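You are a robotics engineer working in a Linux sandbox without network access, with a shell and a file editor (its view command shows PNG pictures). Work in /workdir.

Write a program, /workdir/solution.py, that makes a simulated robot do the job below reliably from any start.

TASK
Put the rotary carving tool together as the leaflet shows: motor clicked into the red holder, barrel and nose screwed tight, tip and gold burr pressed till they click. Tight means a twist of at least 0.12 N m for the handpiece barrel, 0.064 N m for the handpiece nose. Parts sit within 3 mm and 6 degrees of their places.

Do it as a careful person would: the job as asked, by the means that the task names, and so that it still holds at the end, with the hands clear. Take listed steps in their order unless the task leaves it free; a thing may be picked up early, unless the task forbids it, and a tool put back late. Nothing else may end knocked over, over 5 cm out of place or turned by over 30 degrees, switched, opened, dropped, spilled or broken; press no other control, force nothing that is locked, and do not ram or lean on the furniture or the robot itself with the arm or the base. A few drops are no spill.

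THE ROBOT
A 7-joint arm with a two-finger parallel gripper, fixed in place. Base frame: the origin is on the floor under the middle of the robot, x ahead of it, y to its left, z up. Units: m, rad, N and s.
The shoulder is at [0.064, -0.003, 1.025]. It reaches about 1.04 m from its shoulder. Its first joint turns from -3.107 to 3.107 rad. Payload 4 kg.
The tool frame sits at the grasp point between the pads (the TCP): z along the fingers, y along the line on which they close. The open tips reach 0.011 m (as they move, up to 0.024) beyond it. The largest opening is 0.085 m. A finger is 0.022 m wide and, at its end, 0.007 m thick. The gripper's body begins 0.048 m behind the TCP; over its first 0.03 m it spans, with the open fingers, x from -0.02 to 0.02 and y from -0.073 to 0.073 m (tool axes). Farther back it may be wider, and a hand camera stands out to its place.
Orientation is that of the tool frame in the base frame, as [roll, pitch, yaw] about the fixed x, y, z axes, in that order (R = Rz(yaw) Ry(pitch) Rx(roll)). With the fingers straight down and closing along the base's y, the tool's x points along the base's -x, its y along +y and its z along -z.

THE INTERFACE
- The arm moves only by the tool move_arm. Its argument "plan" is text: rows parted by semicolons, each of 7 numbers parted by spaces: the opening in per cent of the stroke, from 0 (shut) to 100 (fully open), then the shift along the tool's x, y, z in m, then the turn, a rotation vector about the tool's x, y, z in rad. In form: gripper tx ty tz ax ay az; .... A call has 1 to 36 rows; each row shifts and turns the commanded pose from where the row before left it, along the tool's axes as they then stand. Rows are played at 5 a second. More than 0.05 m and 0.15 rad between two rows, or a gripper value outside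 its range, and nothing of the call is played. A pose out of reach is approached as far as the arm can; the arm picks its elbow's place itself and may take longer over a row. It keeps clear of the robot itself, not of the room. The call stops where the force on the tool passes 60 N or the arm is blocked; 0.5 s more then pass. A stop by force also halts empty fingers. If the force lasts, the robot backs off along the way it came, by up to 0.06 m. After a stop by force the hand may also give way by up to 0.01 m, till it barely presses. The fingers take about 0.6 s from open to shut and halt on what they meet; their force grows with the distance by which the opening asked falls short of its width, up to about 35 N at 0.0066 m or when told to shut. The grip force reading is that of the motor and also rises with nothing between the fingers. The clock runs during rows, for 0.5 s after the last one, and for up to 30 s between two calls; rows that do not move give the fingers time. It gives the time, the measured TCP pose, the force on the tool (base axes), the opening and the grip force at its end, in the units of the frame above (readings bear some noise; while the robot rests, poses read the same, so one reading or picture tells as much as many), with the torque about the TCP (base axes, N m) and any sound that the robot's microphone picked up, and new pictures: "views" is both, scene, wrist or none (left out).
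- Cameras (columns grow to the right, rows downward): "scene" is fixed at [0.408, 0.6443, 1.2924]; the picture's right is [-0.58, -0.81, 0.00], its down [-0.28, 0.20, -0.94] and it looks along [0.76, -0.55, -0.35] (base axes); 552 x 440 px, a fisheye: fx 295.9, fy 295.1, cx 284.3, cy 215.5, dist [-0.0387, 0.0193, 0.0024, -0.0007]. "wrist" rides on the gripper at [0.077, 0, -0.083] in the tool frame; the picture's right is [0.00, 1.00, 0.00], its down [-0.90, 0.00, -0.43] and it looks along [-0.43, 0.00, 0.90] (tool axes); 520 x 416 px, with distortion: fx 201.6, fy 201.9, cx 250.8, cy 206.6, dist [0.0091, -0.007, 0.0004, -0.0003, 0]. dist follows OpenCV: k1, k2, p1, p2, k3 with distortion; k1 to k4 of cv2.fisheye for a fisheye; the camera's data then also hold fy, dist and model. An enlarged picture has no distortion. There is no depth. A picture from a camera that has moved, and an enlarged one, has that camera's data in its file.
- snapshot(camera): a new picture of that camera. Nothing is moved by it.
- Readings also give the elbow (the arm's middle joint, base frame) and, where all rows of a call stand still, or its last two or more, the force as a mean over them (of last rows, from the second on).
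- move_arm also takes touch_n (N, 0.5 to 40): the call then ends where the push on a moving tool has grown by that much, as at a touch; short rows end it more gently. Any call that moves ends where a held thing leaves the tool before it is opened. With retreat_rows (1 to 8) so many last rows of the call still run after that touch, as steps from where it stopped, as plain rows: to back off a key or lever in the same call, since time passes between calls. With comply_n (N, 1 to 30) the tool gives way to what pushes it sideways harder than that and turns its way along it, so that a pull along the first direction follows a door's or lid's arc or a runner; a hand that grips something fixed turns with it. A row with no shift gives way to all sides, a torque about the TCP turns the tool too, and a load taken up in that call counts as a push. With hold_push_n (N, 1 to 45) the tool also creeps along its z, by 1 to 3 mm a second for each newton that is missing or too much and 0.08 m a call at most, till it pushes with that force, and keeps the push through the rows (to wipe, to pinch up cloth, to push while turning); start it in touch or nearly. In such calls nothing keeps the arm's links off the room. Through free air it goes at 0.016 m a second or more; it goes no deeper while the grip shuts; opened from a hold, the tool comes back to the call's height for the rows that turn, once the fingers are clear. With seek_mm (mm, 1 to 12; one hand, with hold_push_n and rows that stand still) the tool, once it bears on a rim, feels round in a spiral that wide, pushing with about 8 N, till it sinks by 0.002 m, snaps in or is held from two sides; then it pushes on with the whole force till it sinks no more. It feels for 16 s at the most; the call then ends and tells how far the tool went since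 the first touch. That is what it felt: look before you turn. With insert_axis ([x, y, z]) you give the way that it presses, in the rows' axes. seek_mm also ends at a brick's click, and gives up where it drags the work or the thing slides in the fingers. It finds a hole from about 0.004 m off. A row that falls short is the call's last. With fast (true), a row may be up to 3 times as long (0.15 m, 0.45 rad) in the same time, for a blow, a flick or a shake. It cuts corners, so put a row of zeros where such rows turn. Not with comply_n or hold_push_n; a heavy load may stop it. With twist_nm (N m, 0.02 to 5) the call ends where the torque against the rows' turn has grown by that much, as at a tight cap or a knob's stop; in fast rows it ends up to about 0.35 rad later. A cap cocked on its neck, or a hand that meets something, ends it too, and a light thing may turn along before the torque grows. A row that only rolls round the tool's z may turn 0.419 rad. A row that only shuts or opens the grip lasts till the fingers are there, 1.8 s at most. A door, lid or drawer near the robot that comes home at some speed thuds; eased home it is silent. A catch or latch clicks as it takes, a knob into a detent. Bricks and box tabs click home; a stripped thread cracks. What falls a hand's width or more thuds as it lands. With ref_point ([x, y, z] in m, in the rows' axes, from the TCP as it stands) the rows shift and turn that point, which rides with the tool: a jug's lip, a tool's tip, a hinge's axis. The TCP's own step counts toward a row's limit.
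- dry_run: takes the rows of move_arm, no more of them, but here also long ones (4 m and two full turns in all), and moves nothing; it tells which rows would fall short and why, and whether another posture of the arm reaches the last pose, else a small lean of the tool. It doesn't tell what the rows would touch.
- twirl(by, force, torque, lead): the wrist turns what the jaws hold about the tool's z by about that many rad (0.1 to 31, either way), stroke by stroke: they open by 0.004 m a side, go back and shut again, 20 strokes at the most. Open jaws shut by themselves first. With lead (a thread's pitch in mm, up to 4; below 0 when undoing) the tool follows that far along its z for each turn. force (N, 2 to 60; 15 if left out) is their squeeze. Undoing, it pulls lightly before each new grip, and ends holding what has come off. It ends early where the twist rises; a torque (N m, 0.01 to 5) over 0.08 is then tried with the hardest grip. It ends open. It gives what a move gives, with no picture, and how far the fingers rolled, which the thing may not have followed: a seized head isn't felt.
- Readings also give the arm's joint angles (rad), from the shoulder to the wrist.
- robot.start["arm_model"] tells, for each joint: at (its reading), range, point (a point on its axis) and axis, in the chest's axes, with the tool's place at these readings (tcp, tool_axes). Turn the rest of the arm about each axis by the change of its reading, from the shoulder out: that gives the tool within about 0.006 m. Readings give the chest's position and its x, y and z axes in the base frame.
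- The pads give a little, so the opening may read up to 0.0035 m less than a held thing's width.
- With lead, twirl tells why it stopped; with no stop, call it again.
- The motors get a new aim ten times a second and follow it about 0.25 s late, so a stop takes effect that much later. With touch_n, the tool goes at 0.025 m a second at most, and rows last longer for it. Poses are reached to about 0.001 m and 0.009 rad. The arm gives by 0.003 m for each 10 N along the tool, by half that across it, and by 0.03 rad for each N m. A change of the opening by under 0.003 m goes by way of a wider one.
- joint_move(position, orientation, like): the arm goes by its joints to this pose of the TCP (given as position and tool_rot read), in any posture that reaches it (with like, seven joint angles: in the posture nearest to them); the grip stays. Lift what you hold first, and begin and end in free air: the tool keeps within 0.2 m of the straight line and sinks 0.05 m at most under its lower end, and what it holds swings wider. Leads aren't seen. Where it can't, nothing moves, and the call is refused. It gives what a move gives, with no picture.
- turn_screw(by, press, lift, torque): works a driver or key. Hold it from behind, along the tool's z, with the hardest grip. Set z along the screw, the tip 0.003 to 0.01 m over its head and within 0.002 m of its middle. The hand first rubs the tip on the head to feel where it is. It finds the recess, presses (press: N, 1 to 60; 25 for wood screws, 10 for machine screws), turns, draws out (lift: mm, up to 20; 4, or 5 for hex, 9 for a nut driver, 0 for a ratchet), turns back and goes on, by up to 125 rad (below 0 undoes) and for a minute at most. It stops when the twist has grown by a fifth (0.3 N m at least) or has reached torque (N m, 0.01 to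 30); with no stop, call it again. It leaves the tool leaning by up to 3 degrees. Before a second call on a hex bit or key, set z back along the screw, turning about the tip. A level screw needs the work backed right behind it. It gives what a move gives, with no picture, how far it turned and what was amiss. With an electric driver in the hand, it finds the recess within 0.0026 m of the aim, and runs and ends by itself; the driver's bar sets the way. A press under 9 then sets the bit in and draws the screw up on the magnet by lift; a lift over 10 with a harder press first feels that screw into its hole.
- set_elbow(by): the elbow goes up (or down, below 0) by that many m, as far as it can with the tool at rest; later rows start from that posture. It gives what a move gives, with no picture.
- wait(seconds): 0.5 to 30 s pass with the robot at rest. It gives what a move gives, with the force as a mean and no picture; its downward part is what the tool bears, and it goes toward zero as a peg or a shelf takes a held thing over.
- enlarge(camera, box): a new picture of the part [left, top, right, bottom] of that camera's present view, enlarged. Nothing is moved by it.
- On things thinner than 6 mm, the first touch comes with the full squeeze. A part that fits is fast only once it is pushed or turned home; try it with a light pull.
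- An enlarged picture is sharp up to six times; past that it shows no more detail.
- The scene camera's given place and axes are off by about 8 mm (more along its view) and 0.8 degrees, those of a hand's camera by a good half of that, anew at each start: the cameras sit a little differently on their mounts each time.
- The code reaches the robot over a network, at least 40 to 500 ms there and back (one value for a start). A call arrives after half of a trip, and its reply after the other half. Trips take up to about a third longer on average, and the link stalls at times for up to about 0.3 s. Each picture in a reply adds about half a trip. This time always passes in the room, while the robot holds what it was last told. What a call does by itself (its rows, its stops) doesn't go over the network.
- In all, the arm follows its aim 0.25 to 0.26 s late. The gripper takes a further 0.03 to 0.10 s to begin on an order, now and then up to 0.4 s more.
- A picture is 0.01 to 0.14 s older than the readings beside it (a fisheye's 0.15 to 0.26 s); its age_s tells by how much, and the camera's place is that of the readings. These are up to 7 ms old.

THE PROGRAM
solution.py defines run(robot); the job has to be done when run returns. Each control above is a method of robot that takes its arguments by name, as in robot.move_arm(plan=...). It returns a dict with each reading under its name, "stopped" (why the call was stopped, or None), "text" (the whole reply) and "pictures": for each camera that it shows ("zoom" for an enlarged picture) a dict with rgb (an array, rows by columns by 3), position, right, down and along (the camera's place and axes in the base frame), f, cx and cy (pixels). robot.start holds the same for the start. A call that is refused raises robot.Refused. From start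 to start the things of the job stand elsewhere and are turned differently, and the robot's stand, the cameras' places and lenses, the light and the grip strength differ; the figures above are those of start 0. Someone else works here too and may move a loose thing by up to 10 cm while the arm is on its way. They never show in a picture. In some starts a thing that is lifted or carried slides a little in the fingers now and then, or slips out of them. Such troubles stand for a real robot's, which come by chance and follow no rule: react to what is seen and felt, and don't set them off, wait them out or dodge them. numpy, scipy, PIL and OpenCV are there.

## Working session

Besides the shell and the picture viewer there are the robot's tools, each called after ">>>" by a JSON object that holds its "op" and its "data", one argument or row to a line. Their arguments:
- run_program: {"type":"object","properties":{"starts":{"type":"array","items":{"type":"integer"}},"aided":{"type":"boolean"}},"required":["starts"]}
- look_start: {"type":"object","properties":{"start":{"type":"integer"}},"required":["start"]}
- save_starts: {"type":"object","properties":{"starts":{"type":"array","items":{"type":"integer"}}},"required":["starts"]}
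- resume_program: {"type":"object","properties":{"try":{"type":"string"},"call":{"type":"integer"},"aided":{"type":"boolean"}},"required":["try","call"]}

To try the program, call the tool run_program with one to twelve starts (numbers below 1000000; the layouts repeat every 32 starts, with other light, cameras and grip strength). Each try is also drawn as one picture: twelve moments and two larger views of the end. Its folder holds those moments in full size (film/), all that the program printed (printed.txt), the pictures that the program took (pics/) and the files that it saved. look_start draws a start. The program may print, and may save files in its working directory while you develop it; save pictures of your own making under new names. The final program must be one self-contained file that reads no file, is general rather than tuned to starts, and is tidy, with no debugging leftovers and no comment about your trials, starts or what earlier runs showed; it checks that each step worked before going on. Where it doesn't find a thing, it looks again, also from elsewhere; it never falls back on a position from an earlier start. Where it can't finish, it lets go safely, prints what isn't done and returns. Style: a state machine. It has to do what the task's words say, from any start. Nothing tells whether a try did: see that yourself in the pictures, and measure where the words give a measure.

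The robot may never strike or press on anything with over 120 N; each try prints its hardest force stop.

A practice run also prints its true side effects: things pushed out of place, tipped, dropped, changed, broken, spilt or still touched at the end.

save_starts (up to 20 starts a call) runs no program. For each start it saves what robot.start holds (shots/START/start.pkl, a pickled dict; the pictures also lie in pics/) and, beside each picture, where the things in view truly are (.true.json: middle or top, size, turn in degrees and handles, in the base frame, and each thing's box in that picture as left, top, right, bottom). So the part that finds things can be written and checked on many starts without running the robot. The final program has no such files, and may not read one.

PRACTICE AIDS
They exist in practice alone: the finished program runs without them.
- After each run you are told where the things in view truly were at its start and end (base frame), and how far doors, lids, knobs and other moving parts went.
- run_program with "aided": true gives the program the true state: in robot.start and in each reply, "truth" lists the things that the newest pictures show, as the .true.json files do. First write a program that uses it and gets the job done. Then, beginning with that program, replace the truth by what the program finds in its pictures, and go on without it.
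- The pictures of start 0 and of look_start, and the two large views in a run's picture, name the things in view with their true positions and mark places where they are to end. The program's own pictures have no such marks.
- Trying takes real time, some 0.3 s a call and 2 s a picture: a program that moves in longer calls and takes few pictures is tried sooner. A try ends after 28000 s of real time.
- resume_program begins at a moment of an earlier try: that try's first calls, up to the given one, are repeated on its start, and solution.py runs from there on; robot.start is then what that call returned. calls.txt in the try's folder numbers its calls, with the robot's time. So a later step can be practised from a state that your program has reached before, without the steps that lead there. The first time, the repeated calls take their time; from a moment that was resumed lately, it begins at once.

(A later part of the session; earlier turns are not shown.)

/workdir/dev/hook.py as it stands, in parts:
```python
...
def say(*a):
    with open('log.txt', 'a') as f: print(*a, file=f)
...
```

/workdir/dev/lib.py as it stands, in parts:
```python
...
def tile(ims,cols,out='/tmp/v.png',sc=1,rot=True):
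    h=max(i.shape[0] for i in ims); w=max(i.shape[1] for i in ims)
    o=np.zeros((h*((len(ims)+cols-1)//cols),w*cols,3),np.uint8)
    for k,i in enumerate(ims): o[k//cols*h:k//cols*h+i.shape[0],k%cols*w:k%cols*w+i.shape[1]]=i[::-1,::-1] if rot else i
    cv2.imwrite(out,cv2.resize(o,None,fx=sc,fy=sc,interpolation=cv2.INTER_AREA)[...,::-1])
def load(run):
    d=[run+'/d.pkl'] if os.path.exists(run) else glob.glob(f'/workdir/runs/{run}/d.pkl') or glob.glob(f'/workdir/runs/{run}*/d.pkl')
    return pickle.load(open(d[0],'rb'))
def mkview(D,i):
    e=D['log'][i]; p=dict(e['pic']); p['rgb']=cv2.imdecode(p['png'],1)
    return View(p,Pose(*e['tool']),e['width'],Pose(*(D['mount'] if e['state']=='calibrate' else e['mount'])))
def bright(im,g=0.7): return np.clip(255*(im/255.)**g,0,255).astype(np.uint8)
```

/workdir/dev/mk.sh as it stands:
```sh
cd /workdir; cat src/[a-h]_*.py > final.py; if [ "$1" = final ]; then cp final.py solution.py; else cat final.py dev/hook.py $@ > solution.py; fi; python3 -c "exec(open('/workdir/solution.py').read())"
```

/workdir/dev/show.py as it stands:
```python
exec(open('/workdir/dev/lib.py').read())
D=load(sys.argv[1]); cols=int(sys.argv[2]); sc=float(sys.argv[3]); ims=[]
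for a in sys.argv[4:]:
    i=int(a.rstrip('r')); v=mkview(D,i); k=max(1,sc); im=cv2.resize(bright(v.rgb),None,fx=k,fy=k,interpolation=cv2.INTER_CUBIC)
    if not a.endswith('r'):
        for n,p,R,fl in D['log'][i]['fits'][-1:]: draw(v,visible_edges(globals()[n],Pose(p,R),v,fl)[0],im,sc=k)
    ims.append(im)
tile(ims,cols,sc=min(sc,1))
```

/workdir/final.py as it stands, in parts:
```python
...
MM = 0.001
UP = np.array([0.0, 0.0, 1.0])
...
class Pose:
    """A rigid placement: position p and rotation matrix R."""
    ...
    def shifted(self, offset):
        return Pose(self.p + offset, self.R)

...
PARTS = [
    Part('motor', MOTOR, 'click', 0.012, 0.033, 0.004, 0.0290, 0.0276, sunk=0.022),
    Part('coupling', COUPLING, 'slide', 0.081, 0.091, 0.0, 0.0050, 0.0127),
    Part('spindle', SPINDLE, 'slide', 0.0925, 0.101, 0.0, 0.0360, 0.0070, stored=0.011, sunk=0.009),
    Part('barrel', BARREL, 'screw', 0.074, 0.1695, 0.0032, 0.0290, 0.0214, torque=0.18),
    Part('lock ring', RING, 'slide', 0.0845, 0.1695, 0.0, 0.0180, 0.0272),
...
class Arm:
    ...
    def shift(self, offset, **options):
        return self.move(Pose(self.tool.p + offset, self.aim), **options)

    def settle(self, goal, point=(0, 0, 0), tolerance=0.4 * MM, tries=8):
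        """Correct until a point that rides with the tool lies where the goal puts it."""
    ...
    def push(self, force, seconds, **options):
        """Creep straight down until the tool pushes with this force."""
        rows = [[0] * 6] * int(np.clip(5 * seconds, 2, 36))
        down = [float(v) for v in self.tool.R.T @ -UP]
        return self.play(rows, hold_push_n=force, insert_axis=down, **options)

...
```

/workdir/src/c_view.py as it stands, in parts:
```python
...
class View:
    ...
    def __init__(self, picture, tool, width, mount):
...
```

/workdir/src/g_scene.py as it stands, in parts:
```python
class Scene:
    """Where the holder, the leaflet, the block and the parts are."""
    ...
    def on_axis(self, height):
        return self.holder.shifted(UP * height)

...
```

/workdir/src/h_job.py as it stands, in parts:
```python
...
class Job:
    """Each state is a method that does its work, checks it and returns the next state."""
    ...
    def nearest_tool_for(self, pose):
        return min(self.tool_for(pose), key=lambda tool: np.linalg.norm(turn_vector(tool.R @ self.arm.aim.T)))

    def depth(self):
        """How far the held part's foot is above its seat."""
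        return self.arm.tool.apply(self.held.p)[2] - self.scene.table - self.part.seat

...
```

```bash
cd /workdir && python3 dev/show.py 023_start19 3 1 52 53 54r 55r 56r 57r && for s in 21 22 28; do echo == $s; grep -A22 "^APPROACH tip" runs/023_start$s/log.txt | grep -v "^GRASP\|^CARRY" | cut -c1-230; done
```

```text
== 21
APPROACH tip t=569 tool [679.7  81.9 893.7] j [ 0.27  0.89  0.34  0.99 -0.27  1.3  -1.53] elb 1.29 w 0.0599 table 0.7402
      fit 45 TIP moved(tool) [-0.08  0.04 -0.  ] tilt [-0.  0.] rel holder [ 67.3  -25.86  -0.  ] score 0.54 | true err [0.13 0.21 0.16] tilt 0 dyaw -25.0
      play 24 {'touch_n': 4} went [  1.4   1.  -95.7] F [ 0.09 -0.16  0.13] w 0.0309  
      fit 46 TIP moved(tool) [ 0.1  0.3 -0. ] tilt [-0.  0.] rel holder [ 67.01 -26.    -0.  ] score 0.60 | true err [-0.16  0.07  0.16] tilt 0 dyaw -23.1
      fit 47 TIP moved(tool) [ 0.25  0.32 -0.  ] tilt [-0.09 -0.01] rel holder [ 66.13 -25.75  -0.  ] score 0.57 | true err [-0.04  0.31  0.16] tilt 1 dyaw -24.1
ALIGN tip t=600 tool [681.1  79.6 946.8] j [ 0.25  0.85  0.32  0.88 -0.24  1.44 -1.49] elb 1.30 w 0.0152 table 0.7402
      fit 48 TIP moved(tool) [0.08 0.07 0.02] tilt [0.48 0.51] rel holder [  0.95  -0.41 180.18] score 0.61 | true err [-0.17 -0.3   0.35] tilt 1 dyaw -23.9
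      fit 48 TIP moved(tool) [ 0.1   0.07 -0.  ] tilt [0.48 0.53] rel holder [  0.95  -0.43 180.2 ] score 0.61 | true err [-0.17 -0.32  0.36] tilt 1 dyaw -24.0
      HELD 48 tip moved [0.08 0.07 0.02] turned [-0.56  0.3  -0.22] score 0.61 true slide [-0.24 -0.17  0.36] tilt 1
INSERT tip t=610 tool [680.1  79.8 939.3] j [ 0.25  0.84  0.32  0.92 -0.24  1.4  -1.49] elb 1.30 w 0.0152 table 0.7402
      play 8 {'hold_push_n': 6} went [ 0.5  0.6 -8.2] F [0.06 0.03 3.38] w 0.0152 foot [0.78 0.6  4.48]  
PRESS tip t=612 tool [680.6  80.4 931.1] j [ 0.26  0.85  0.32  0.94 -0.24  1.37 -1.48] elb 1.30 w 0.0152 table 0.7402
      play 8 {'hold_push_n': 14} went [ 1.1 -0.4 -0.3] F [-1.5  -0.44 12.75] w 0.0152 foot [2.03 0.26 4.18]  
      play 8 {'hold_push_n': 20} went [ 0.1 -0.1  0.1] F [-2.6  -0.86 19.05] w 0.0152 foot [2.27 0.15 4.28]  
      play 8 {'hold_push_n': 26} went [ 0.  -0.1  0. ] F [-4.22 -1.23 25.09] w 0.0152 foot [2.32 0.08 4.28]  
      play 8 {'hold_push_n': 34} went [ 0.1 -0.1 -0.1] F [-6.74 -1.43 32.72] w 0.0152 foot [2.44 0.01 4.19]  
RELEASE tip t=621 tool [681.9  79.7 930.8] j [ 0.26  0.84  0.32  0.96 -0.25  1.34 -1.48] elb 1.30 w 0.0152 table 0.7402
      play 6 {'hold_push_n': 1} went [-1.1  0.5  0.4] F [-1.   -0.53  9.08] w 0.0152 foot [0.9  0.39 4.58]  
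VERIFY tip t=627 tool [680.1  80.2 941.9] j [ 0.25  0.84  0.32  0.92 -0.24  1.4  -1.49] elb 1.30 w 0.0600 table 0.7402
      fit 49 TIP moved(tool) [-0.04  0.11  0.2 ] tilt [-0.23  0.18] rel holder [  0.29   0.03 162.  ] score 0.67 | true err [0.1  0.12 0.16] tilt 0 dyaw 6.0
      STACK tip [0.29 0.03 2.  ] score 0.67 fast False
== 22
APPROACH tip t=640 tool [679.5 -19.4 895.1] j [ 0.1   0.87  0.32  1.03 -0.26  1.28 -1.32] elb 1.30 w 0.0599 table 0.7402
      fit 49 TIP moved(tool) [0.31 0.   0.  ] tilt [-0.  0.] rel holder [-126.21  193.86    0.  ] score 0.56 | true err [-0.49 -0.06  0.17] tilt 0 dyaw -29.1
      play 23 {'touch_n': 4} went [ -0.1   0.1 -94.2] F [0.27 0.19 0.09] w 0.0312  
      fit 50 TIP moved(tool) [-0.25 -0.1  -0.  ] tilt [-0.  0.] rel holder [-126.14  194.12    0.  ] score 0.63 | true err [-0.42  0.2   0.17] tilt 0 dyaw -29.1
      fit 51 TIP moved(tool) [-0.1  -0.21  0.  ] tilt [-0.09 -0.01] rel holder [-126.56  194.24    0.  ] score 0.59 | true err [0.15 0.32 0.17] tilt 0 dyaw -29.3
ALIGN tip t=668 tool [680.5 -19.  948.4] j [ 0.1   0.84  0.33  0.91 -0.24  1.42 -1.28] elb 1.30 w 0.0151 table 0.7402
      fit 52 TIP moved(tool) [ 0.14 -0.02  0.  ] tilt [-0.1  -0.06] rel holder [  0.42   0.95 182.4 ] score 0.62 | true err [-0.87  1.01  0.58] tilt 0 dyaw -28.6
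      fit 52 TIP moved(tool) [ 0.26 -0.   -0.14] tilt [-0.08  0.03] rel holder [  0.42   0.83 182.54] score 0.62 | true err [-0.87  0.91  0.71] tilt 0 dyaw -28.6
      HELD 52 tip moved [ 0.04 -0.02 -0.  ] turned [ 0.09  0.07 -0.23] score 0.62 true slide [ 1.16 -0.74  0.57] tilt 0
INSERT tip t=672 tool [679.8 -20.  938.1] j [ 0.1   0.84  0.33  0.94 -0.24  1.4  -1.28] elb 1.30 w 0.0151 table 0.7402
      play 8 {'hold_push_n': 6} went [ 1.  -0.1 -7.5] F [-0.05  0.17  3.61] w 0.0151 foot [ 0.8  -0.14  4.6 ]  
PRESS tip t=674 tool [680.8 -20.1 930.6] j [ 0.1   0.84  0.33  0.96 -0.25  1.37 -1.28] elb 1.31 w 0.0151 table 0.7402
      play 8 {'hold_push_n': 14} went [-0.3  0.2 -4.3] F [-0.88 -0.19 11.74] w 0.0139 foot [0.61 0.07 0.3 ]  
      play 8 {'hold_push_n': 20} went [ 0.4 -0.1 -1.1] F [-3.78  0.12 17.8 ] w 0.0139 foot [ 1.11 -0.02 -0.8 ]  
      play 8 {'hold_push_n': 26} went [-0.1  0.  -0.9] F [-6.2  -0.17 24.7 ] w 0.0139 foot [ 1.07 -0.06 -1.7 ]  
RELEASE tip t=681 tool [680.8 -20.  924.3] j [ 0.1   0.84  0.33  0.98 -0.25  1.34 -1.28] elb 1.30 w 0.0139 table 0.7402
      play 6 {'hold_push_n': 1} went [-0.7  0.   0. ] F [-0.49 -0.47  6.1 ] w 0.0139 foot [ 0.03 -0.1  -1.7 ]  
VERIFY tip t=687 tool [680.  -19.5 936.1] j [ 0.1   0.84  0.33  0.94 -0.24  1.39 -1.28] elb 1.30 w 0.0605 table 0.7402
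      fit 53 TIP moved(tool) [-0.41  0.16  0.93] tilt [0.71 0.  ] rel holder [ -0.21  -0.01 161.27] score 0.39 | true err [-0.42  1.06 -1.56] tilt 24 dyaw 17.9
      STACK tip [-0.21 -0.01  1.27] score 0.39 fast False
INSERT tip t=693 tool [679.8 -19.9 927. ] j [ 0.1   0.85  0.33  0.96 -0.24  1.37 -1.28] elb 1.30 w 0.0140 table 0.7402
== 28
APPROACH tip t=595 tool [629.7 -20.  893.6] j [ 0.    0.74  0.08  1.27 -0.06  1.13 -0.29] elb 1.34 w 0.0598 table 0.7401
      fit 46 TIP moved(tool) [ 0.17 -0.29 -0.  ] tilt [-0.  0.] rel holder [-21.38 194.7   -0.  ] score 0.54 | true err [-0.48  0.63  0.07] tilt 0 dyaw -3.0
      play 23 {'touch_n': 4} went [  0.2   0.  -94.5] F [-0.03 -0.29 -0.09] w 0.0312  
      fit 47 TIP moved(tool) [-0.08  0.02  0.  ] tilt [-0.  0.] rel holder [-21.46 194.71   0.  ] score 0.63 | true err [-0.57  0.64  0.07] tilt 0 dyaw -3.0
      fit 48 TIP moved(tool) [ 0.26 -0.02 -0.  ] tilt [-0.01 -0.03] rel holder [-21.99 194.22  -0.  ] score 0.59 | true err [-1.1   0.15 -0.93] tilt 0 dyaw 4.9
ALIGN tip t=623 tool [630.  -20.8 947. ] j [ 0.01  0.69  0.1   1.17 -0.07  1.28 -0.34] elb 1.35 w 0.0144 table 0.7401
      fit 49 TIP moved(tool) [ 0.05 -0.03 -0.01] tilt [-0.28 -0.11] rel holder [ -0.24  -0.77 181.31] score 0.63 | true err [-0.36  0.15 -0.62] tilt 0 dyaw 4.0
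      fit 49 TIP moved(tool) [ 0.18 -0.01 -0.17] tilt [-0.35 -0.06] rel holder [ -0.12  -0.83 181.47] score 0.63 | true err [-0.26  0.09 -0.46] tilt 0 dyaw 4.1
      HELD 49 tip moved [ 0.05 -0.03 -0.01] turned [0.19 0.21 0.01] score 0.63 true slide [ 0.42 -0.03 -0.63] tilt 0
INSERT tip t=628 tool [630.5 -20.1 938.2] j [ 0.01  0.7   0.1   1.19 -0.07  1.26 -0.34] elb 1.34 w 0.0144 table 0.7401
      play 8 {'hold_push_n': 6} went [ 1.4 -0.4 -8.6] F [-0.12 -0.04  3.14] w 0.0144 foot [ 1.77 -0.49  3.91]  
PRESS tip t=630 tool [631.9 -20.5 929.6] j [ 0.01  0.71  0.1   1.2  -0.07  1.23 -0.34] elb 1.34 w 0.0144 table 0.7401
      play 8 {'hold_push_n': 14} went [ 0.5 -0.1 -0.3] F [-1.48 -0.39 12.54] w 0.0140 foot [ 2.41 -0.59  3.61]  
      play 8 {'hold_push_n': 20} went [-0.1  0.  -4.6] F [-2.03 -0.05 17.35] w 0.0140 foot [ 2.37 -0.57 -0.99]  
      play 8 {'hold_push_n': 26} went [ 0.6 -0.5 -0.5] F [-3.4  -0.03 24.57] w 0.0140 foot [ 2.95 -1.11 -1.49]  
      play 8 {'hold_push_n': 34} went [ 0.   0.1 -0.3] F [-5.18 -0.35 33.21] w 0.0140 foot [ 3.   -1.09 -1.79]  
RELEASE tip t=640 tool [632.9 -21.  923.9] j [ 0.01  0.71  0.1   1.22 -0.07  1.2  -0.34] elb 1.35 w 0.0140 table 0.7401
      play 6 {'hold_push_n': 1} went [-1.1  0.3  0.3] F [ 0.16 -0.14  7.95] w 0.0140 foot [ 1.4  -0.71 -1.49]  
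VERIFY tip t=646 tool [630.7 -19.9 936.3] j [ 0.01  0.71  0.1   1.18 -0.07  1.26 -0.34] elb 1.34 w 0.0605 table 0.7401
      fit 50 TIP moved(tool) [ 0.52  0.27 -0.61] tilt [0.06 0.13] rel holder [ -0.04  -0.06 160.41] score 0.38 | true err [-2.13  0.88 -2.52] tilt 31 dyaw 29.0
      STACK tip [-0.04 -0.06  0.41] score 0.38 fast False
```

View /tmp/v.png

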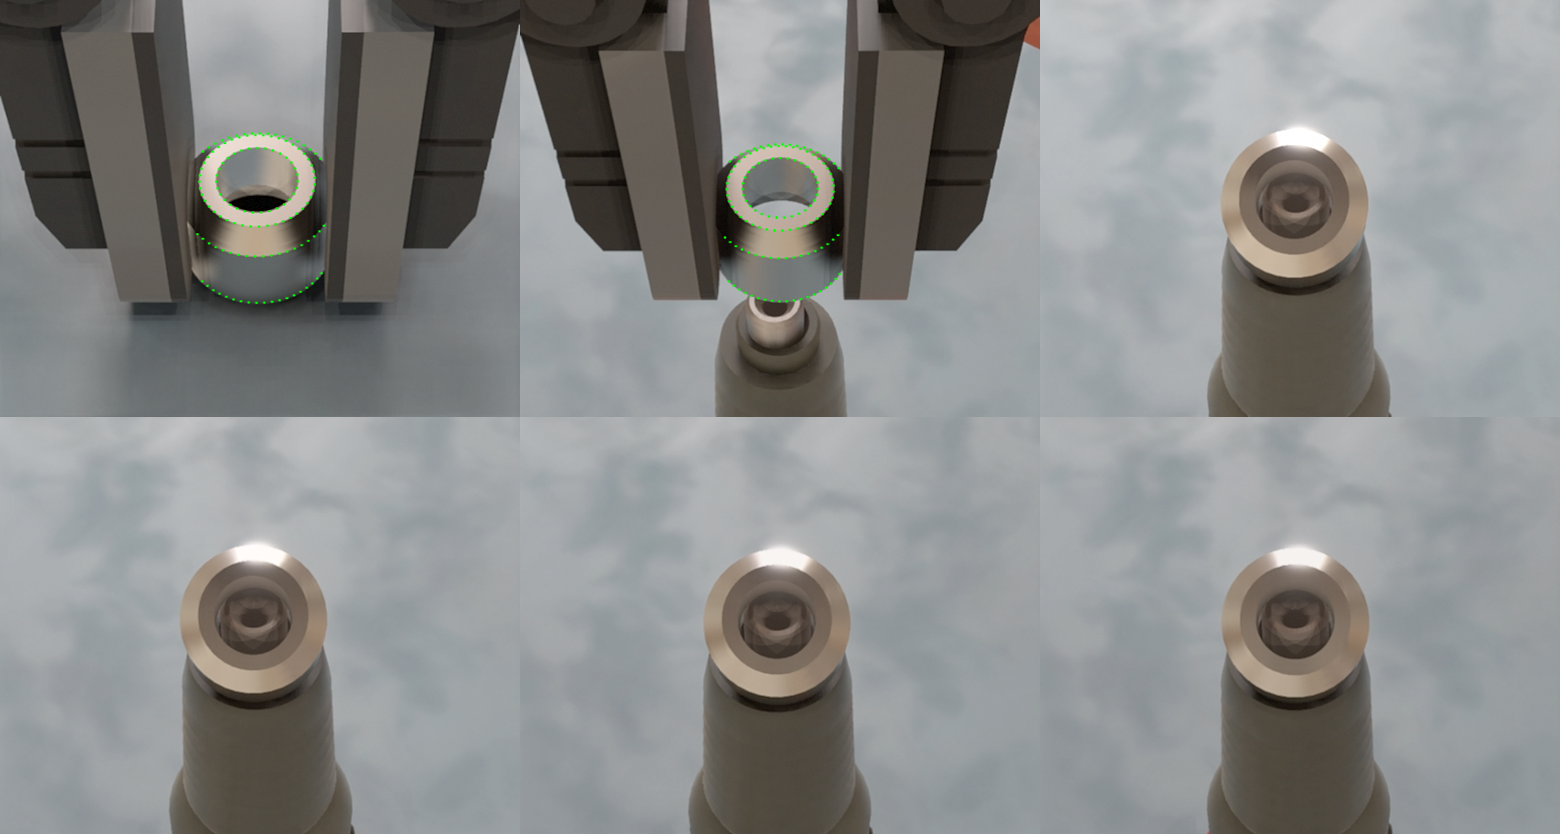

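```bash
cd /workdir && cat > dev/drift.py <<'E'
import sys,re,numpy as np
np.set_printoptions(suppress=True,linewidth=200,precision=2)
R={}
for r in sys.argv[1:]:
    L=open(r+'/log.txt').read().split('\n')
    for i,l in enumerate(L):
        if l.startswith('INSERT') and 'play' in L[i+1]:
            part=l[7:l.index(' t=')]
            v=[np.array(x.split(),float) for x in re.findall(r'\[([-\d. e]*)\]',L[i+1])]
            p=np.array(re.findall(r'\[([-\d. e]*)\]',l)[0].split(),float)
            b=np.arctan2(p[1],p[0]-64); Q=np.array([[np.cos(b),np.sin(b),0],[-np.sin(b),np.cos(b),0],[0,0,1]])
            if v[0][2]<-3: R.setdefault(part,[]).append(np.r_[Q@v[0],Q@v[1],Q@v[2]])
for k,v in R.items():
    v=np.array(v); print(k,len(v),'\n  mean',v.mean(0),'\n  sd  ',v.std(0))
E
python3 dev/drift.py runs/02[023]_*; for r in runs/022_* runs/023_*; do echo $r; grep -A6 -m1 "^INSERT tip" $r/log.txt | grep "play" | cut -c1-130 | sed "s/play . {'hold_push_n'://"; done
```

```text
motor 31 
  mean [  0.22   0.08 -21.08  -0.09  -0.03   0.67   0.27   0.16   2.9 ] 
  sd   [0.42 0.39 5.47 0.92 0.52 1.04 0.48 0.3  5.51]
coupling 29 
  mean [  0.15   0.09 -12.9   -0.36   0.16   2.76   0.33   0.08  -0.  ] 
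  sd   [0.32 0.28 0.52 0.94 0.36 0.45 0.3  0.22 0.16]
spindle 29 
  mean [  0.28  -0.02 -12.12  -0.56   0.02   2.67   0.36   0.04  -0.45] 
  sd   [0.39 0.28 0.4  0.22 0.22 0.14 0.3  0.23 0.23]
barrel 28 
  mean [  0.12  -0.02 -79.89   0.12  -0.02  -0.54   0.13   0.1   18.54] 
  sd   [0.32 0.38 0.39 0.08 0.08 0.07 0.33 0.43 0.43]
lock ring 27 
  mean [ -0.06   0.03 -79.48   0.06   0.02  -0.13  -0.1    0.06   8.73] 
  sd   [0.29 0.36 2.58 0.19 0.11 0.19 0.28 0.26 2.59]
nose 27 
  mean [  0.     0.08 -54.66  -0.1    0.01   0.51   0.01   0.07   3.65] 
  sd   [0.35 0.33 2.29 0.21 0.15 0.37 0.31 0.22 2.37]
tip 26 
  mean [  0.46  -0.04 -10.94  -0.33  -0.01   2.62   0.45   0.06   1.63] 
  sd   [0.42 0.3  2.06 0.3  0.21 0.58 0.49 0.33 1.96]
gold burr 23 
  mean [  0.45  -0.02 -22.12  -0.04  -0.01   1.48   0.64   0.01   1.8 ] 
  sd   [0.35 0.29 5.49 0.18 0.24 1.05 0.36 0.28 5.48]
runs/022_start10
       6} went [  0.3  -0.4 -11.7] F [-0.59 -0.13  2.29] w 0.0141 foot [ 0.26 -0.08  0.52]  heard: snap
       1} went [-0.1  0.   0. ] F [-0.25 -0.22  1.77] w 0.0141 foot [ 0.11 -0.05  0.52]  
runs/022_start11
       6} went [ 0.6  0.2 -7.3] F [-0.41 -0.19  3.47] w 0.0140 foot [1.03 0.12 4.52]  
       18} went [ 0.7  0.2 -8.7] F [-1.51 -0.6  12.99] w 0.0140 foot [ 1.94  0.26 -4.12]  
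       26} went [ 1.1  0.  -4.1] F [-4.57 -0.96 22.22] w 0.0153 foot [ 3.34  0.27 -8.12]  
       34} went [  1.8  -0.1 -21. ] F [-1.92 -0.92 24.32] w 0.0205 foot [  5.27   0.18 -29.07]  
runs/022_start12
       6} went [  0.5   0.1 -12.2] F [-0.67 -0.07  1.98] w 0.0144 foot [0.44 0.05 0.51]  heard: snap
       1} went [0. 0. 0.] F [-0.46 -0.05  1.59] w 0.0144 foot [0.42 0.03 0.51]  
runs/022_start13
       6} went [  0.6  -0.3 -12.2] F [-0.89 -0.44  2.61] w 0.0140 foot [ 0.48 -0.24  0.83]  heard: snap
       1} went [0.  0.1 0.3] F [-0.48 -1.15  1.87] w 0.0140 foot [ 0.45 -0.1   1.13]  
runs/022_start15
       6} went [ -0.4  -0.5 -12.7] F [-0.22 -0.11  1.74] w 0.0144 foot [-0.09 -0.01  0.23]  heard: snap
       1} went [-0.2 -0.1  0.1] F [-0.3  -0.05  1.25] w 0.0144 foot [-0.32 -0.1   0.33]  
runs/022_start16
       6} went [  0.2   0.3 -12.7] F [-0.54 -0.19  2.33] w 0.0151 foot [-0.08  0.18  0.07]  heard: snap
       1} went [-0.1  0.   0. ] F [-0.25  0.04  1.38] w 0.0151 foot [-0.26  0.18  0.07]  
runs/022_start17
runs/022_start18
       6} went [  0.9   0.  -11.9] F [-0.08  0.07  2.42] w 0.0151 foot [ 0.96 -0.08  0.01]  heard: snap
       1} went [-0.3 -0.3  0. ] F [1.24 1.14 1.49] w 0.0151 foot [ 0.64 -0.42  0.01]  
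runs/022_start7
       6} went [ 0.4  0.4 -9.4] F [ 0.26 -0.06  3.26] w 0.0140 foot [0.17 0.41 3.64]  
       18} went [ 0.4 -0.4 -6.3] F [-2.67 -1.01 13.08] w 0.0140 foot [ 0.7   0.04 -2.66]  heard: snap
       1} went [-0.2  0.2  0. ] F [-0.81 -1.    4.9 ] w 0.0140 foot [ 0.33  0.21 -2.66]  
runs/022_start9
       6} went [  0.4   0.3 -12.6] F [-0.43  0.15  2.22] w 0.0149 foot [0.24 0.63 0.22]  heard: snap
       1} went [-0.2  0.   0. ] F [0.07 0.21 1.59] w 0.0149 foot [0.01 0.59 0.22]  
runs/023_start11
runs/023_start19
       6} went [ 1.2  0.4 -8.5] F [-0.26  0.14  3.34] w 0.0141 foot [1.3  0.68 4.11]  
       14} went [ 0.   0.  -0.5] F [-1.76 -0.13 12.39] w 0.0141 foot [1.44 0.61 3.61]  
       20} went [ 0.5 -0.4 -3.4] F [-3.74  0.08 17.27] w 0.0141 foot [2.06 0.23 0.21]  
       26} went [-0.2  0.1 -2.2] F [-3.85  0.19 24.12] w 0.0141 foot [ 1.98  0.38 -1.99]  
runs/023_start20
       6} went [  0.1   0.3 -12.6] F [-0.15  0.12  2.12] w 0.0150 foot [-0.22  0.13  0.3 ]  heard: snap
       1} went [-0.1  0.1  0.1] F [0.03 0.12 1.3 ] w 0.0150 foot [-0.37  0.24  0.4 ]  
runs/023_start21
       6} went [ 0.5  0.6 -8.2] F [0.06 0.03 3.38] w 0.0152 foot [0.78 0.6  4.48]  
       14} went [ 1.1 -0.4 -0.3] F [-1.5  -0.44 12.75] w 0.0152 foot [2.03 0.26 4.18]  
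       20} went [ 0.1 -0.1  0.1] F [-2.6  -0.86 19.05] w 0.0152 foot [2.27 0.15 4.28]  
       26} went [ 0.  -0.1  0. ] F [-4.22 -1.23 25.09] w 0.0152 foot [2.32 0.08 4.28]  
       34} went [ 0.1 -0.1 -0.1] F [-6.74 -1.43 32.72] w 0.0152 foot [2.44 0.01 4.19]  
runs/023_start22
       6} went [ 1.  -0.1 -7.5] F [-0.05  0.17  3.61] w 0.0151 foot [ 0.8  -0.14  4.6 ]  
       14} went [-0.3  0.2 -4.3] F [-0.88 -0.19 11.74] w 0.0139 foot [0.61 0.07 0.3 ]  
       20} went [ 0.4 -0.1 -1.1] F [-3.78  0.12 17.8 ] w 0.0139 foot [ 1.11 -0.02 -0.8 ]  
       26} went [-0.1  0.  -0.9] F [-6.2  -0.17 24.7 ] w 0.0139 foot [ 1.07 -0.06 -1.7 ]  
runs/023_start23
       6} went [  0.3   0.2 -12.1] F [-0.5  -0.15  2.12] w 0.0150 foot [ 0.32 -0.15  0.38]  heard: snap
       1} went [-0.1  0.   0.1] F [-0.57 -0.11  1.39] w 0.0150 foot [ 0.19 -0.14  0.48]  
runs/023_start24
       6} went [  0.5  -0.1 -12.2] F [-0.81  0.43  2.47] w 0.0147 foot [0.46 0.26 0.45]  heard: snap
       1} went [-0.2  0.   0. ] F [-0.52  0.24  1.75] w 0.0147 foot [0.23 0.26 0.45]  
runs/023_start25
       6} went [  0.5   0.1 -12.7] F [ 0.16 -0.53  2.35] w 0.0151 foot [ 0.02 -0.22  0.39]  heard: snap
       1} went [ 0.  -0.1  0. ] F [ 0.7  -0.91  1.69] w 0.0151 foot [-0.03 -0.25  0.39]  
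runs/023_start26
runs/023_start27
       6} went [ 0.4 -0.6 -8.6] F [0.01 0.1  3.22] w 0.0140 foot [ 0.19 -0.62  4.51]  
       14} went [ 0.   0.3 -6.6] F [-2.65  0.34 10.5 ] w 0.0140 foot [ 0.19 -0.32 -2.09]  heard: snap
       1} went [-0.2  0.1  0. ] F [-0.81  0.17  3.22] w 0.0140 foot [-0.1  -0.18 -2.09]  
runs/023_start28
       6} went [ 1.4 -0.4 -8.6] F [-0.12 -0.04  3.14] w 0.0144 foot [ 1.77 -0.49  3.91]  
       14} went [ 0.5 -0.1 -0.3] F [-1.48 -0.39 12.54] w 0.0140 foot [ 2.41 -0.59  3.61]  
       20} went [-0.1  0.  -4.6] F [-2.03 -0.05 17.35] w 0.0140 foot [ 2.37 -0.57 -0.99]  
       26} went [ 0.6 -0.5 -0.5] F [-3.4  -0.03 24.57] w 0.0140 foot [ 2.95 -1.11 -1.49]  
       34} went [ 0.   0.1 -0.3] F [-5.18 -0.35 33.21] w 0.0140 foot [ 3.   -1.09 -1.79]  
runs/023_start29
       6} went [ 0.5 -0.5 -7.5] F [-0.25  0.09  3.55] w 0.0141 foot [0.36 0.2  4.49]  
       14} went [0.1 0.  0. ] F [-1.85  0.07 12.78] w 0.0141 foot [0.64 0.18 4.49]  
       20} went [ 0.3  0.  -0.1] F [-3.67  0.57 19.08] w 0.0141 foot [0.99 0.17 4.39]  
       26} went [ 0.  -0.2 -8.3] F [-4.1  -0.58 22.13] w 0.0141 foot [ 1.07 -0.01 -3.91]  heard: snap
```

```bash
cd /workdir && cat dev/x.py | head -40; cat dev/e2.py; awk '{print}' runs/023_start19/calls.txt | cut -c1-200 | grep -n "hold_push" | sed -n '18,30p'; head -3 runs/023_start19/calls.txt
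```

```text
CAL = np.array([-4.794, 1.979, 9.26, 4.215, 1.46, 11.341, 1.341]) * 1e-3
BIAS = np.array([-1.1, -0.55, -0.1]) * 1e-3
H = np.array([0.68, 0.08])
Z6 = [0] * 6
def fine(a, p, R, tol=0.00035, n=10):
    for i in range(n):
        a.play(a.rows(p, R, 0.03) + [[a.grip] + Z6] * 2)
        e = a.p - p
        if np.hypot(*e[:2]) < tol and abs(e[2]) < 0.001: break
    print('  fine', i + 1, np.round(e * 1e3, 1), np.round(Rot.from_matrix(a.R @ R.T).as_rotvec() * 1e3, 1))
def hand(robot, a, dz=0.012, half=0.05, tag=None):
    z = zoom_at(robot, a, a.p + a.R @ [0, 0, dz], half)['pictures']['zoom']
    if tag: pickle.dump((a.last, z), open(tag + '.pkl', 'wb'))
    return z
def pick(robot, a, xy, z, yaw, tag, open_=60, top=0.9, dz=0.012):
    a.grip = open_
    a.go([a.p[0], a.p[1], max(a.p[2], top)]); a.go([*xy, a.p[2]], down(yaw)); a.go([*xy, z + 0.05], down(yaw))
    fine(a, np.array([*xy, z]), down(yaw)); hand(robot, a, dz, tag=tag + '_pre')
    a.set(0, 2); a.say(tag + ' shut'); hand(robot, a, dz, tag=tag + '_shut')
    a.go(a.p + [0, 0, 0.03], step=0.01); a.go([a.p[0], a.p[1], top]); a.set(0, 2); a.say(tag + ' lifted'); hand(robot, a, dz, tag=tag + '_up')
def lower(a, d, n=4, step=0.002):
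    k = int(math.ceil(d / step)); a.play([[a.grip, 0, 0, d / k, 0, 0, 0]] * k, touch_n=n); a.say('lower')
def push(a, f, rows=10, **kw):
    a.play([[a.grip] + Z6] * rows, hold_push_n=f, **kw); a.say('push %s %s' % (f, kw))
def release(robot, a, g=60, up=0.06):
    a.set(g, 3); a.say('open'); a.go(a.p + [0, 0, up], step=0.02)
def look(robot, a, z, tag, half=0.05):
    a.set(100, 3)
    p = zoom_at(robot, a, [*H, z], half)['pictures']['zoom']; pickle.dump((a.last, p), open(tag + '.pkl', 'wb'))
def twirl(robot, a, **kw):
    a.last = robot.twirl(**kw); a.p = np.array(a.last['position']); a.R = rot_of(a.last); a.grip = a.last['gripper_width'] / 0.00085; a.say('twirl %s' % kw)

def run(robot):
    import pickle
    arm = Arm(robot); D = []
    for yaw, w in ((1.0, 0.085), (2.5, 0.04), (-2.1, 0.04), (-2.1, 0.01)):
        arm.opening = w
        arm.move(Pose([0.62, 0.25, 1.05], hand_down(yaw)), rest=4)
        p = robot.enlarge(camera='scene', box=[150, 60, 500, 340])['pictures']['zoom']
        D.append((p, arm.tool.p, arm.tool.R, arm.width))
    pickle.dump(D, open('d.pkl', 'wb'))
1 3.5 s move_arm
2 3.6 s enlarge
3 4.0 s enlarge
```

```bash
cd /workdir && awk '$2>655 && $2<668' runs/023_start19/calls.txt; tail -1 runs/023_start19/calls.txt; python3 - <<'E'
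exec(open('/workdir/dev/lib.py').read())
D=load('023_start19'); print(D['mount'],D['holder'],D['log'][54]['held'],D['log'][53]['held'])
E
ls runs/023_start19; cat runs/023_start19/printed.txt | tail -5
```

```text
264 656.1 s move_arm
265 658.3 s move_arm
266 660.0 s move_arm
267 660.2 s enlarge
268 662.2 s move_arm
269 663.5 s move_arm
270 665.9 s move_arm
375 840.6 s move_arm
(array([ 0.077, -0.002, -0.077]), array([[-0.002, -0.903, -0.429],
       [ 1.   , -0.002, -0.001],
       [-0.   , -0.429,  0.903]])) (array([ 0.68, -0.02,  0.74]), array([[ 0.002, -1.   , -0.   ],
       [ 1.   ,  0.002, -0.   ],
       [ 0.   , -0.   ,  1.   ]])) None (array([-0.   ,  0.   ,  0.026]), array([[ 0.824,  0.567, -0.002],
       [ 0.567, -0.824, -0.   ],
       [-0.001, -0.001, -1.   ]]))
calls.txt
d.pkl
film
film.png
log.txt
pics
printed.txt
solution.py
Stopped: could not get the part in (tip). Not done: tip, gold burr
|motor * pre. |coupling *. |spindle *. |barrel * scr. |lock ring gra sur |lock ring *. |nose * scr. |tip * pre. ins pre. ins pre. ins pre. ins pre. ins pre. ins put cpu 114
```

```bash
cd /workdir && cat > dev/res.py <<'E'
import sys
exec(open('/workdir/dev/lib.py').read())
D=load(sys.argv[1]); e=D['log'][int(sys.argv[2])]
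print('RES =',repr(dict(mount=[x.tolist() for x in D['mount']],holder=[x.tolist() for x in D['holder']],held=e['held'] and [x.tolist() for x in e['held']],part=e['part'])))
print('''
def resumed(robot):
    job = NOW['job'] = Job.__new__(Job)
    if 'wrist' not in robot.start.get('pictures', {}): robot.start['pictures'] = robot.snapshot(camera='wrist')['pictures']
    job.__init__(robot)
    job.eye.mount = Pose(*RES['mount']); job.scene = Scene(Pose(*RES['holder']), job.arm.shoulder); job.touched = True
    job.part = next(p for p in PARTS if p.name == RES['part'])
    job.scene.built = {p: job.scene.on_axis(p.seat) for p in PARTS[:PARTS.index(job.part)]}
    if RES['held']: job.held = Pose(*RES['held']); job.arm.opening = 0.0
    return job
''')
E
python3 dev/res.py 023_start19 53 > /tmp/r.py; cat >> /tmp/r.py <<'E'
def run(robot):
    job = resumed(robot); arm = job.arm; part = job.part
    for off in ([1.3,0,0],[0,1.3,0],[-1.5,0,0],[0.8,-0.8,0]):
        arm.settle(job.nearest_tool_for(job.scene.on_axis(part.entry + 3 * MM)).shifted(np.array(off)*MM), job.held.p)
        arm.push(4, 1.8)
        if job.depth() < 0.003: break
        if off[0]==0.8:
            t=arm.reply['t']; arm.push(4, 1.0, seek_mm=2); say(arm.reply['text'], arm.reply['t']-t)
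        else: arm.shift(UP*0.012, step=0.004)
    print(open('log.txt').read())
E
sh dev/mk.sh /tmp/r.py
```

```text
(no output)
```

>>> {"op": "resume_program", "data": {
  "try": "023_start19",
  "call": 269,
  "aided": true
}}

```text
start 19: the program ran to its end; ended at 769 s after 32 calls; force stops 0; side effects: hp spindle is still touched; picture: runs/024_start19/film.png
truly, at the start (base frame, m): drive coupling middle [0.56, 0.167, 0.75], turned 32.0 degrees; collet spindle middle [0.855, -0.009, 0.789], turned -91.0 degrees; ribbed lock ring middle [0.547, 0.082, 0.755], turned 151.0 degrees; handpiece motor middle [0.597, -0.073, 0.779], turned -145.0 degrees; handpiece barrel middle [0.773, -0.027, 0.764], turned 28.0 degrees; handpiece nose middle [0.57, -0.13, 0.765], turned 69.0 degrees; nose tip middle [0.521, 0.139, 0.745], turned -33.0 degrees
truly, at the end (base frame, m): collet spindle middle [0.679, -0.019, 0.871], turned 121.0 degrees; ribbed lock ring middle [0.68, -0.02, 0.839], turned 154.0 degrees; handpiece motor middle [0.68, -0.02, 0.792], turned -152.0 degrees; handpiece barrel middle [0.68, -0.02, 0.838], turned 28.0 degrees; handpiece nose middle [0.837, -0.15, 0.765], turned 58.0 degrees; nose tip middle [0.521, 0.139, 0.745], turned -33.0 degrees; gold ball burr middle [0.853, -0.088, 0.77], turned -92.0 degrees; blue taper burr middle [0.854, -0.048, 0.771], turned -92.0 degrees; burr block middle [0.854, -0.048, 0.75], turned -92.0 degrees; carving tool leaflet middle [1.011, -0.013, 0.873], turned -87.0 degrees; blue plug middle [0.836, -0.36, 0.747], turned -90.0 degrees
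      play 9 {'hold_push_n': 4} went [ 0.9  0.  -6.5] F [-0.09 -0.01  2.43] w 0.0000 foot [2.41 0.35 6.6 ]  
      play 9 {'hold_push_n': 4} went [ 0.3  0.  -5.8] F [-0.04 -0.16  2.54] w 0.0000 foot [0.47 1.4  6.7 ]  
      play 9 {'hold_push_n': 4} went [ 0.6 -0.5 -5.4] F [0.06 0.05 2.63] w 0.0000 foot [-0.43 -0.57  6.8 ]  
      play 9 {'hold_push_n': 4} went [ 0.2  0.2 -6. ] F [-0.2   0.02  2.67] w 0.0000 foot [ 1.52 -0.99  6.5 ]  
      play 5 {'hold_push_n': 4, 'seek_mm': 2} went [-1.1  0.4  0.2] F [ 0.02 -0.09  4.05] w 0.0000 foot [ 0.31 -0.6   6.7 ]  
t: 769.1
position: [0.6798, -0.0205, 0.9328]
tool_rot: [-3.135, 0.007, -3.053]
ft_force: [0.4, -0.1, 4.3]
mean force: [0.02, -0.09, 4.05]
torque: [0.0, 0.01, 0.02]
gripper_width: 0.0
grasp_force: 27.5
joint angles: [0.22, 0.871, 0.623, 0.972, -0.466, 1.408, -2.763]
elbow: [0.3781, 0.0624, 1.2941]
joints allow a turn about the tool's z of: [0.349, -6.283]
the tool went since the first touch: [-0.0013, 0.0004, 0.0]
chest position: [0.0001, 0.0001, 1.025]
chest axes: [[1.0, 0.0, 0.0], [0.0, 1.0, 0.0], [0.0, 0.0, 1.0]] 16.899999999999977
```

```bash
cd /workdir && grep -n -B3 -A22 "^RECOVER" runs/022_start17/log.txt | cut -c1-220 | head -50; grep -n -B4 -A8 "^RECOVER" runs/023_start26/log.txt | cut -c1-220; python3 - <<'E'
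exec(open('/workdir/dev/lib.py').read())
ims=[]
for r in ('022_start17','023_start26'):
    D=load(r); ids=[i for i,e in enumerate(D['log']) if e['state']=='survey']; print(ids)
    ims+= [bright(mkview(D,i).rgb) for i in ids[-4:-2]]
tile(ims,2,sc=0.7)
E
```

```text
19-      fit 12 KEYED_MOTOR moved(tool) [ 0.17 -0.06 -0.  ] tilt [ 0. -0.] rel holder [-90.9   54.96  -0.  ] score 0.61 | true err [0.07 0.39 0.66] tilt 0 dyaw 0.7
20-CARRY motor t=104 tool [509.8 203.4 792.2] j [ 1.09  1.1   1.25  1.7  -1.11  1.23 -2.3 ] elb 1.21 w 0.0279 table 0.7402
21-      play 8 {} went [-0.3 -0.1  0.3] F [0.6 0.7 0. ] w 0.0000 foot [ 0.46  0.82 86.4 ] stopped in row 1: the held thing left the tool; the commanded pose is now the measured one 
22:RECOVER motor t=110 tool [601.3 149.1 890.6] j [ 0.83  1.    1.25  1.33 -0.94  1.44 -2.07] elb 1.25 w 0.0000 table 0.7402
23-SURVEY motor t=112 tool [601.4 149.2 890.8] j [ 0.83  1.    1.25  1.33 -0.94  1.44 -2.07] elb 1.25 w 0.0434 table 0.7402
24-      seen motor [230.27 177.79 740.16] [0.29] err [-243.73  -89.21   25.66]
25-      seen coupling [461.35 222.24 740.16] [0.62] err [0.35 0.24 0.16]
26-      seen spindle [758.5  131.94 751.16] [0.48 0.48] err [-0.5  -1.06  0.66]
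27-      seen barrel [587.52  59.33 740.16] [0.46 0.46] err [0.52 0.33 0.16]
28-      seen lock ring [700.56  83.07 740.16] [0.58 0.58 0.57 0.57 0.24 0.24] err [ 0.56  0.07 -0.34]
29-      seen nose [691.5  -18.95 740.16] [0.58 0.26 0.26] err [-0.5   0.05  0.16]
30-      seen tip [640.09 337.5  740.16] [0.43 0.31 0.21] err [ 0.09 -0.5   0.16]
31-      seen gold burr [824.74  86.78 744.16] [0.54 0.31 0.29] err [-0.26 -0.22  0.16]
32-      leaflet [830.99 375.77 740.16] [0.827, 0.366, 0.873] block [792.22 109.07 740.16] [0.792, 0.11, 0.75]
33-APPROACH motor t=124 tool [ 607.2  139.1 1050.1] j [ 0.6   0.75  1.04  1.   -0.78  1.72 -1.25] elb 1.33 w 0.0849 table 0.7402
34-      fit 15 KEYED_MOTOR moved(tool) [-0.07 -0.09 -0.  ] tilt [-0. -0.] rel holder [-379.02   37.24   -0.  ] score 0.11 | true err [-252.05  -81.32   25.66] tilt 90 dyaw 19.9
35-SURVEY motor t=162 tool [231.6 177.6 864.6] j [ 1.02  0.18  0.26  2.39 -0.08  0.58 -2.15] elb 1.44 w 0.0437 table 0.7402
36-      seen motor None [] ([0.474, 0.267, 0.754], 90)
37-      seen coupling [461.23 222.46 740.16] [0.63] err [0.23 0.46 0.16]
38-      seen spindle [758.46 132.25 751.16] [0.49 0.49] err [-0.54 -0.75  0.66]
39-      seen barrel [587.49  59.34 740.16] [0.45 0.45] err [0.49 0.34 0.16]
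40-      seen lock ring [700.53  83.1  740.16] [0.59 0.59 0.58 0.58] err [ 0.53  0.1  -0.34]
41-      seen nose [691.8  -18.88 740.16] [0.57 0.26 0.26] err [-0.2   0.12  0.16]
42-      seen tip [640.03 337.92 740.16] [0.48 0.27] err [ 0.03 -0.08  0.16]
43-      seen gold burr [825.03  86.47 744.16] [0.61] err [ 0.03 -0.53  0.16]
44-      leaflet [834.84 365.21 740.16] [0.827, 0.366, 0.873] block [791.82 109.78 740.16] [0.792, 0.11, 0.75]
91-      fit 34 BARREL moved(tool) [ 0.14  0.23 -0.  ] tilt [0.15 0.14] rel holder [ 31.9  191.61  -0.  ] score 0.50 | true err [ 0.89 -0.32  0.1 ] tilt 0 dyaw -27.0
92-CARRY barrel t=258 tool [711.  172.4 792.7] j [ 0.07  1.2  -0.64  0.78  0.61  1.31  1.8 ] elb 1.18 w 0.0209 table 0.7401
93-      play 3 {} went [ 0.9 -0.7 76.3] F [0.5 0.  0.2] w 0.0000 foot [ 33.4  191.11  26.3 ]  
94-      play 4 {} went [-0.2  0.4  0.2] F [ 0.4 -0.6 -0.1] w 0.0000 foot [ 33.12 191.44  26.5 ] stopped in row 1: the held thing left the tool; the commanded pose is now the measured one 
95:RECOVER barrel t=263 tool [712.3 172.3 893.2] j [ 0.1   1.11 -0.65  0.62  0.57  1.52  1.86] elb 1.22 w 0.0000 table 0.7401
96-SURVEY barrel t=264 tool [712.4 172.2 893.4] j [ 0.1   1.11 -0.65  0.62  0.57  1.52  1.86] elb 1.22 w 0.0380 table 0.7401
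97-      seen barrel None [] ([0.694, 0.133, 0.752], 96)
98-      seen lock ring [ 583.62 -188.59  740.1 ] [0.57 0.57] err [-0.38 -0.59 -0.4 ]
99-      seen nose [ 538.18 -127.09  740.1 ] [0.55] err [ 0.18 -0.09  0.1 ]
100-      seen tip [ 658.01 -115.68  740.1 ] [0.4  0.4  0.33] err [0.01 0.32 0.1 ]
101-      seen gold burr [ 738.36 -218.49  744.1 ] [0.63] err [ 0.36 -0.49  0.1 ]
102-      leaflet [988.16 -21.75 740.1 ] [0.986, -0.018, 0.873] block [ 728.1  -179.83  740.1 ] [0.728, -0.18, 0.75]
103-SURVEY barrel t=289 tool [ 679.7  -15.3 1050. ] j [-0.29  0.8  -0.84  0.85  0.67  1.57  2.34] elb 1.32 w 0.0852 table 0.7401
[9, 10, 13, 14, 16, 17, 18, 19, 20, 21, 23, 24, 25, 26, 27, 28]
[10, 11, 35, 36, 37, 38, 39, 40, 41, 42, 43, 44, 45, 46, 47, 48, 49, 50]
```

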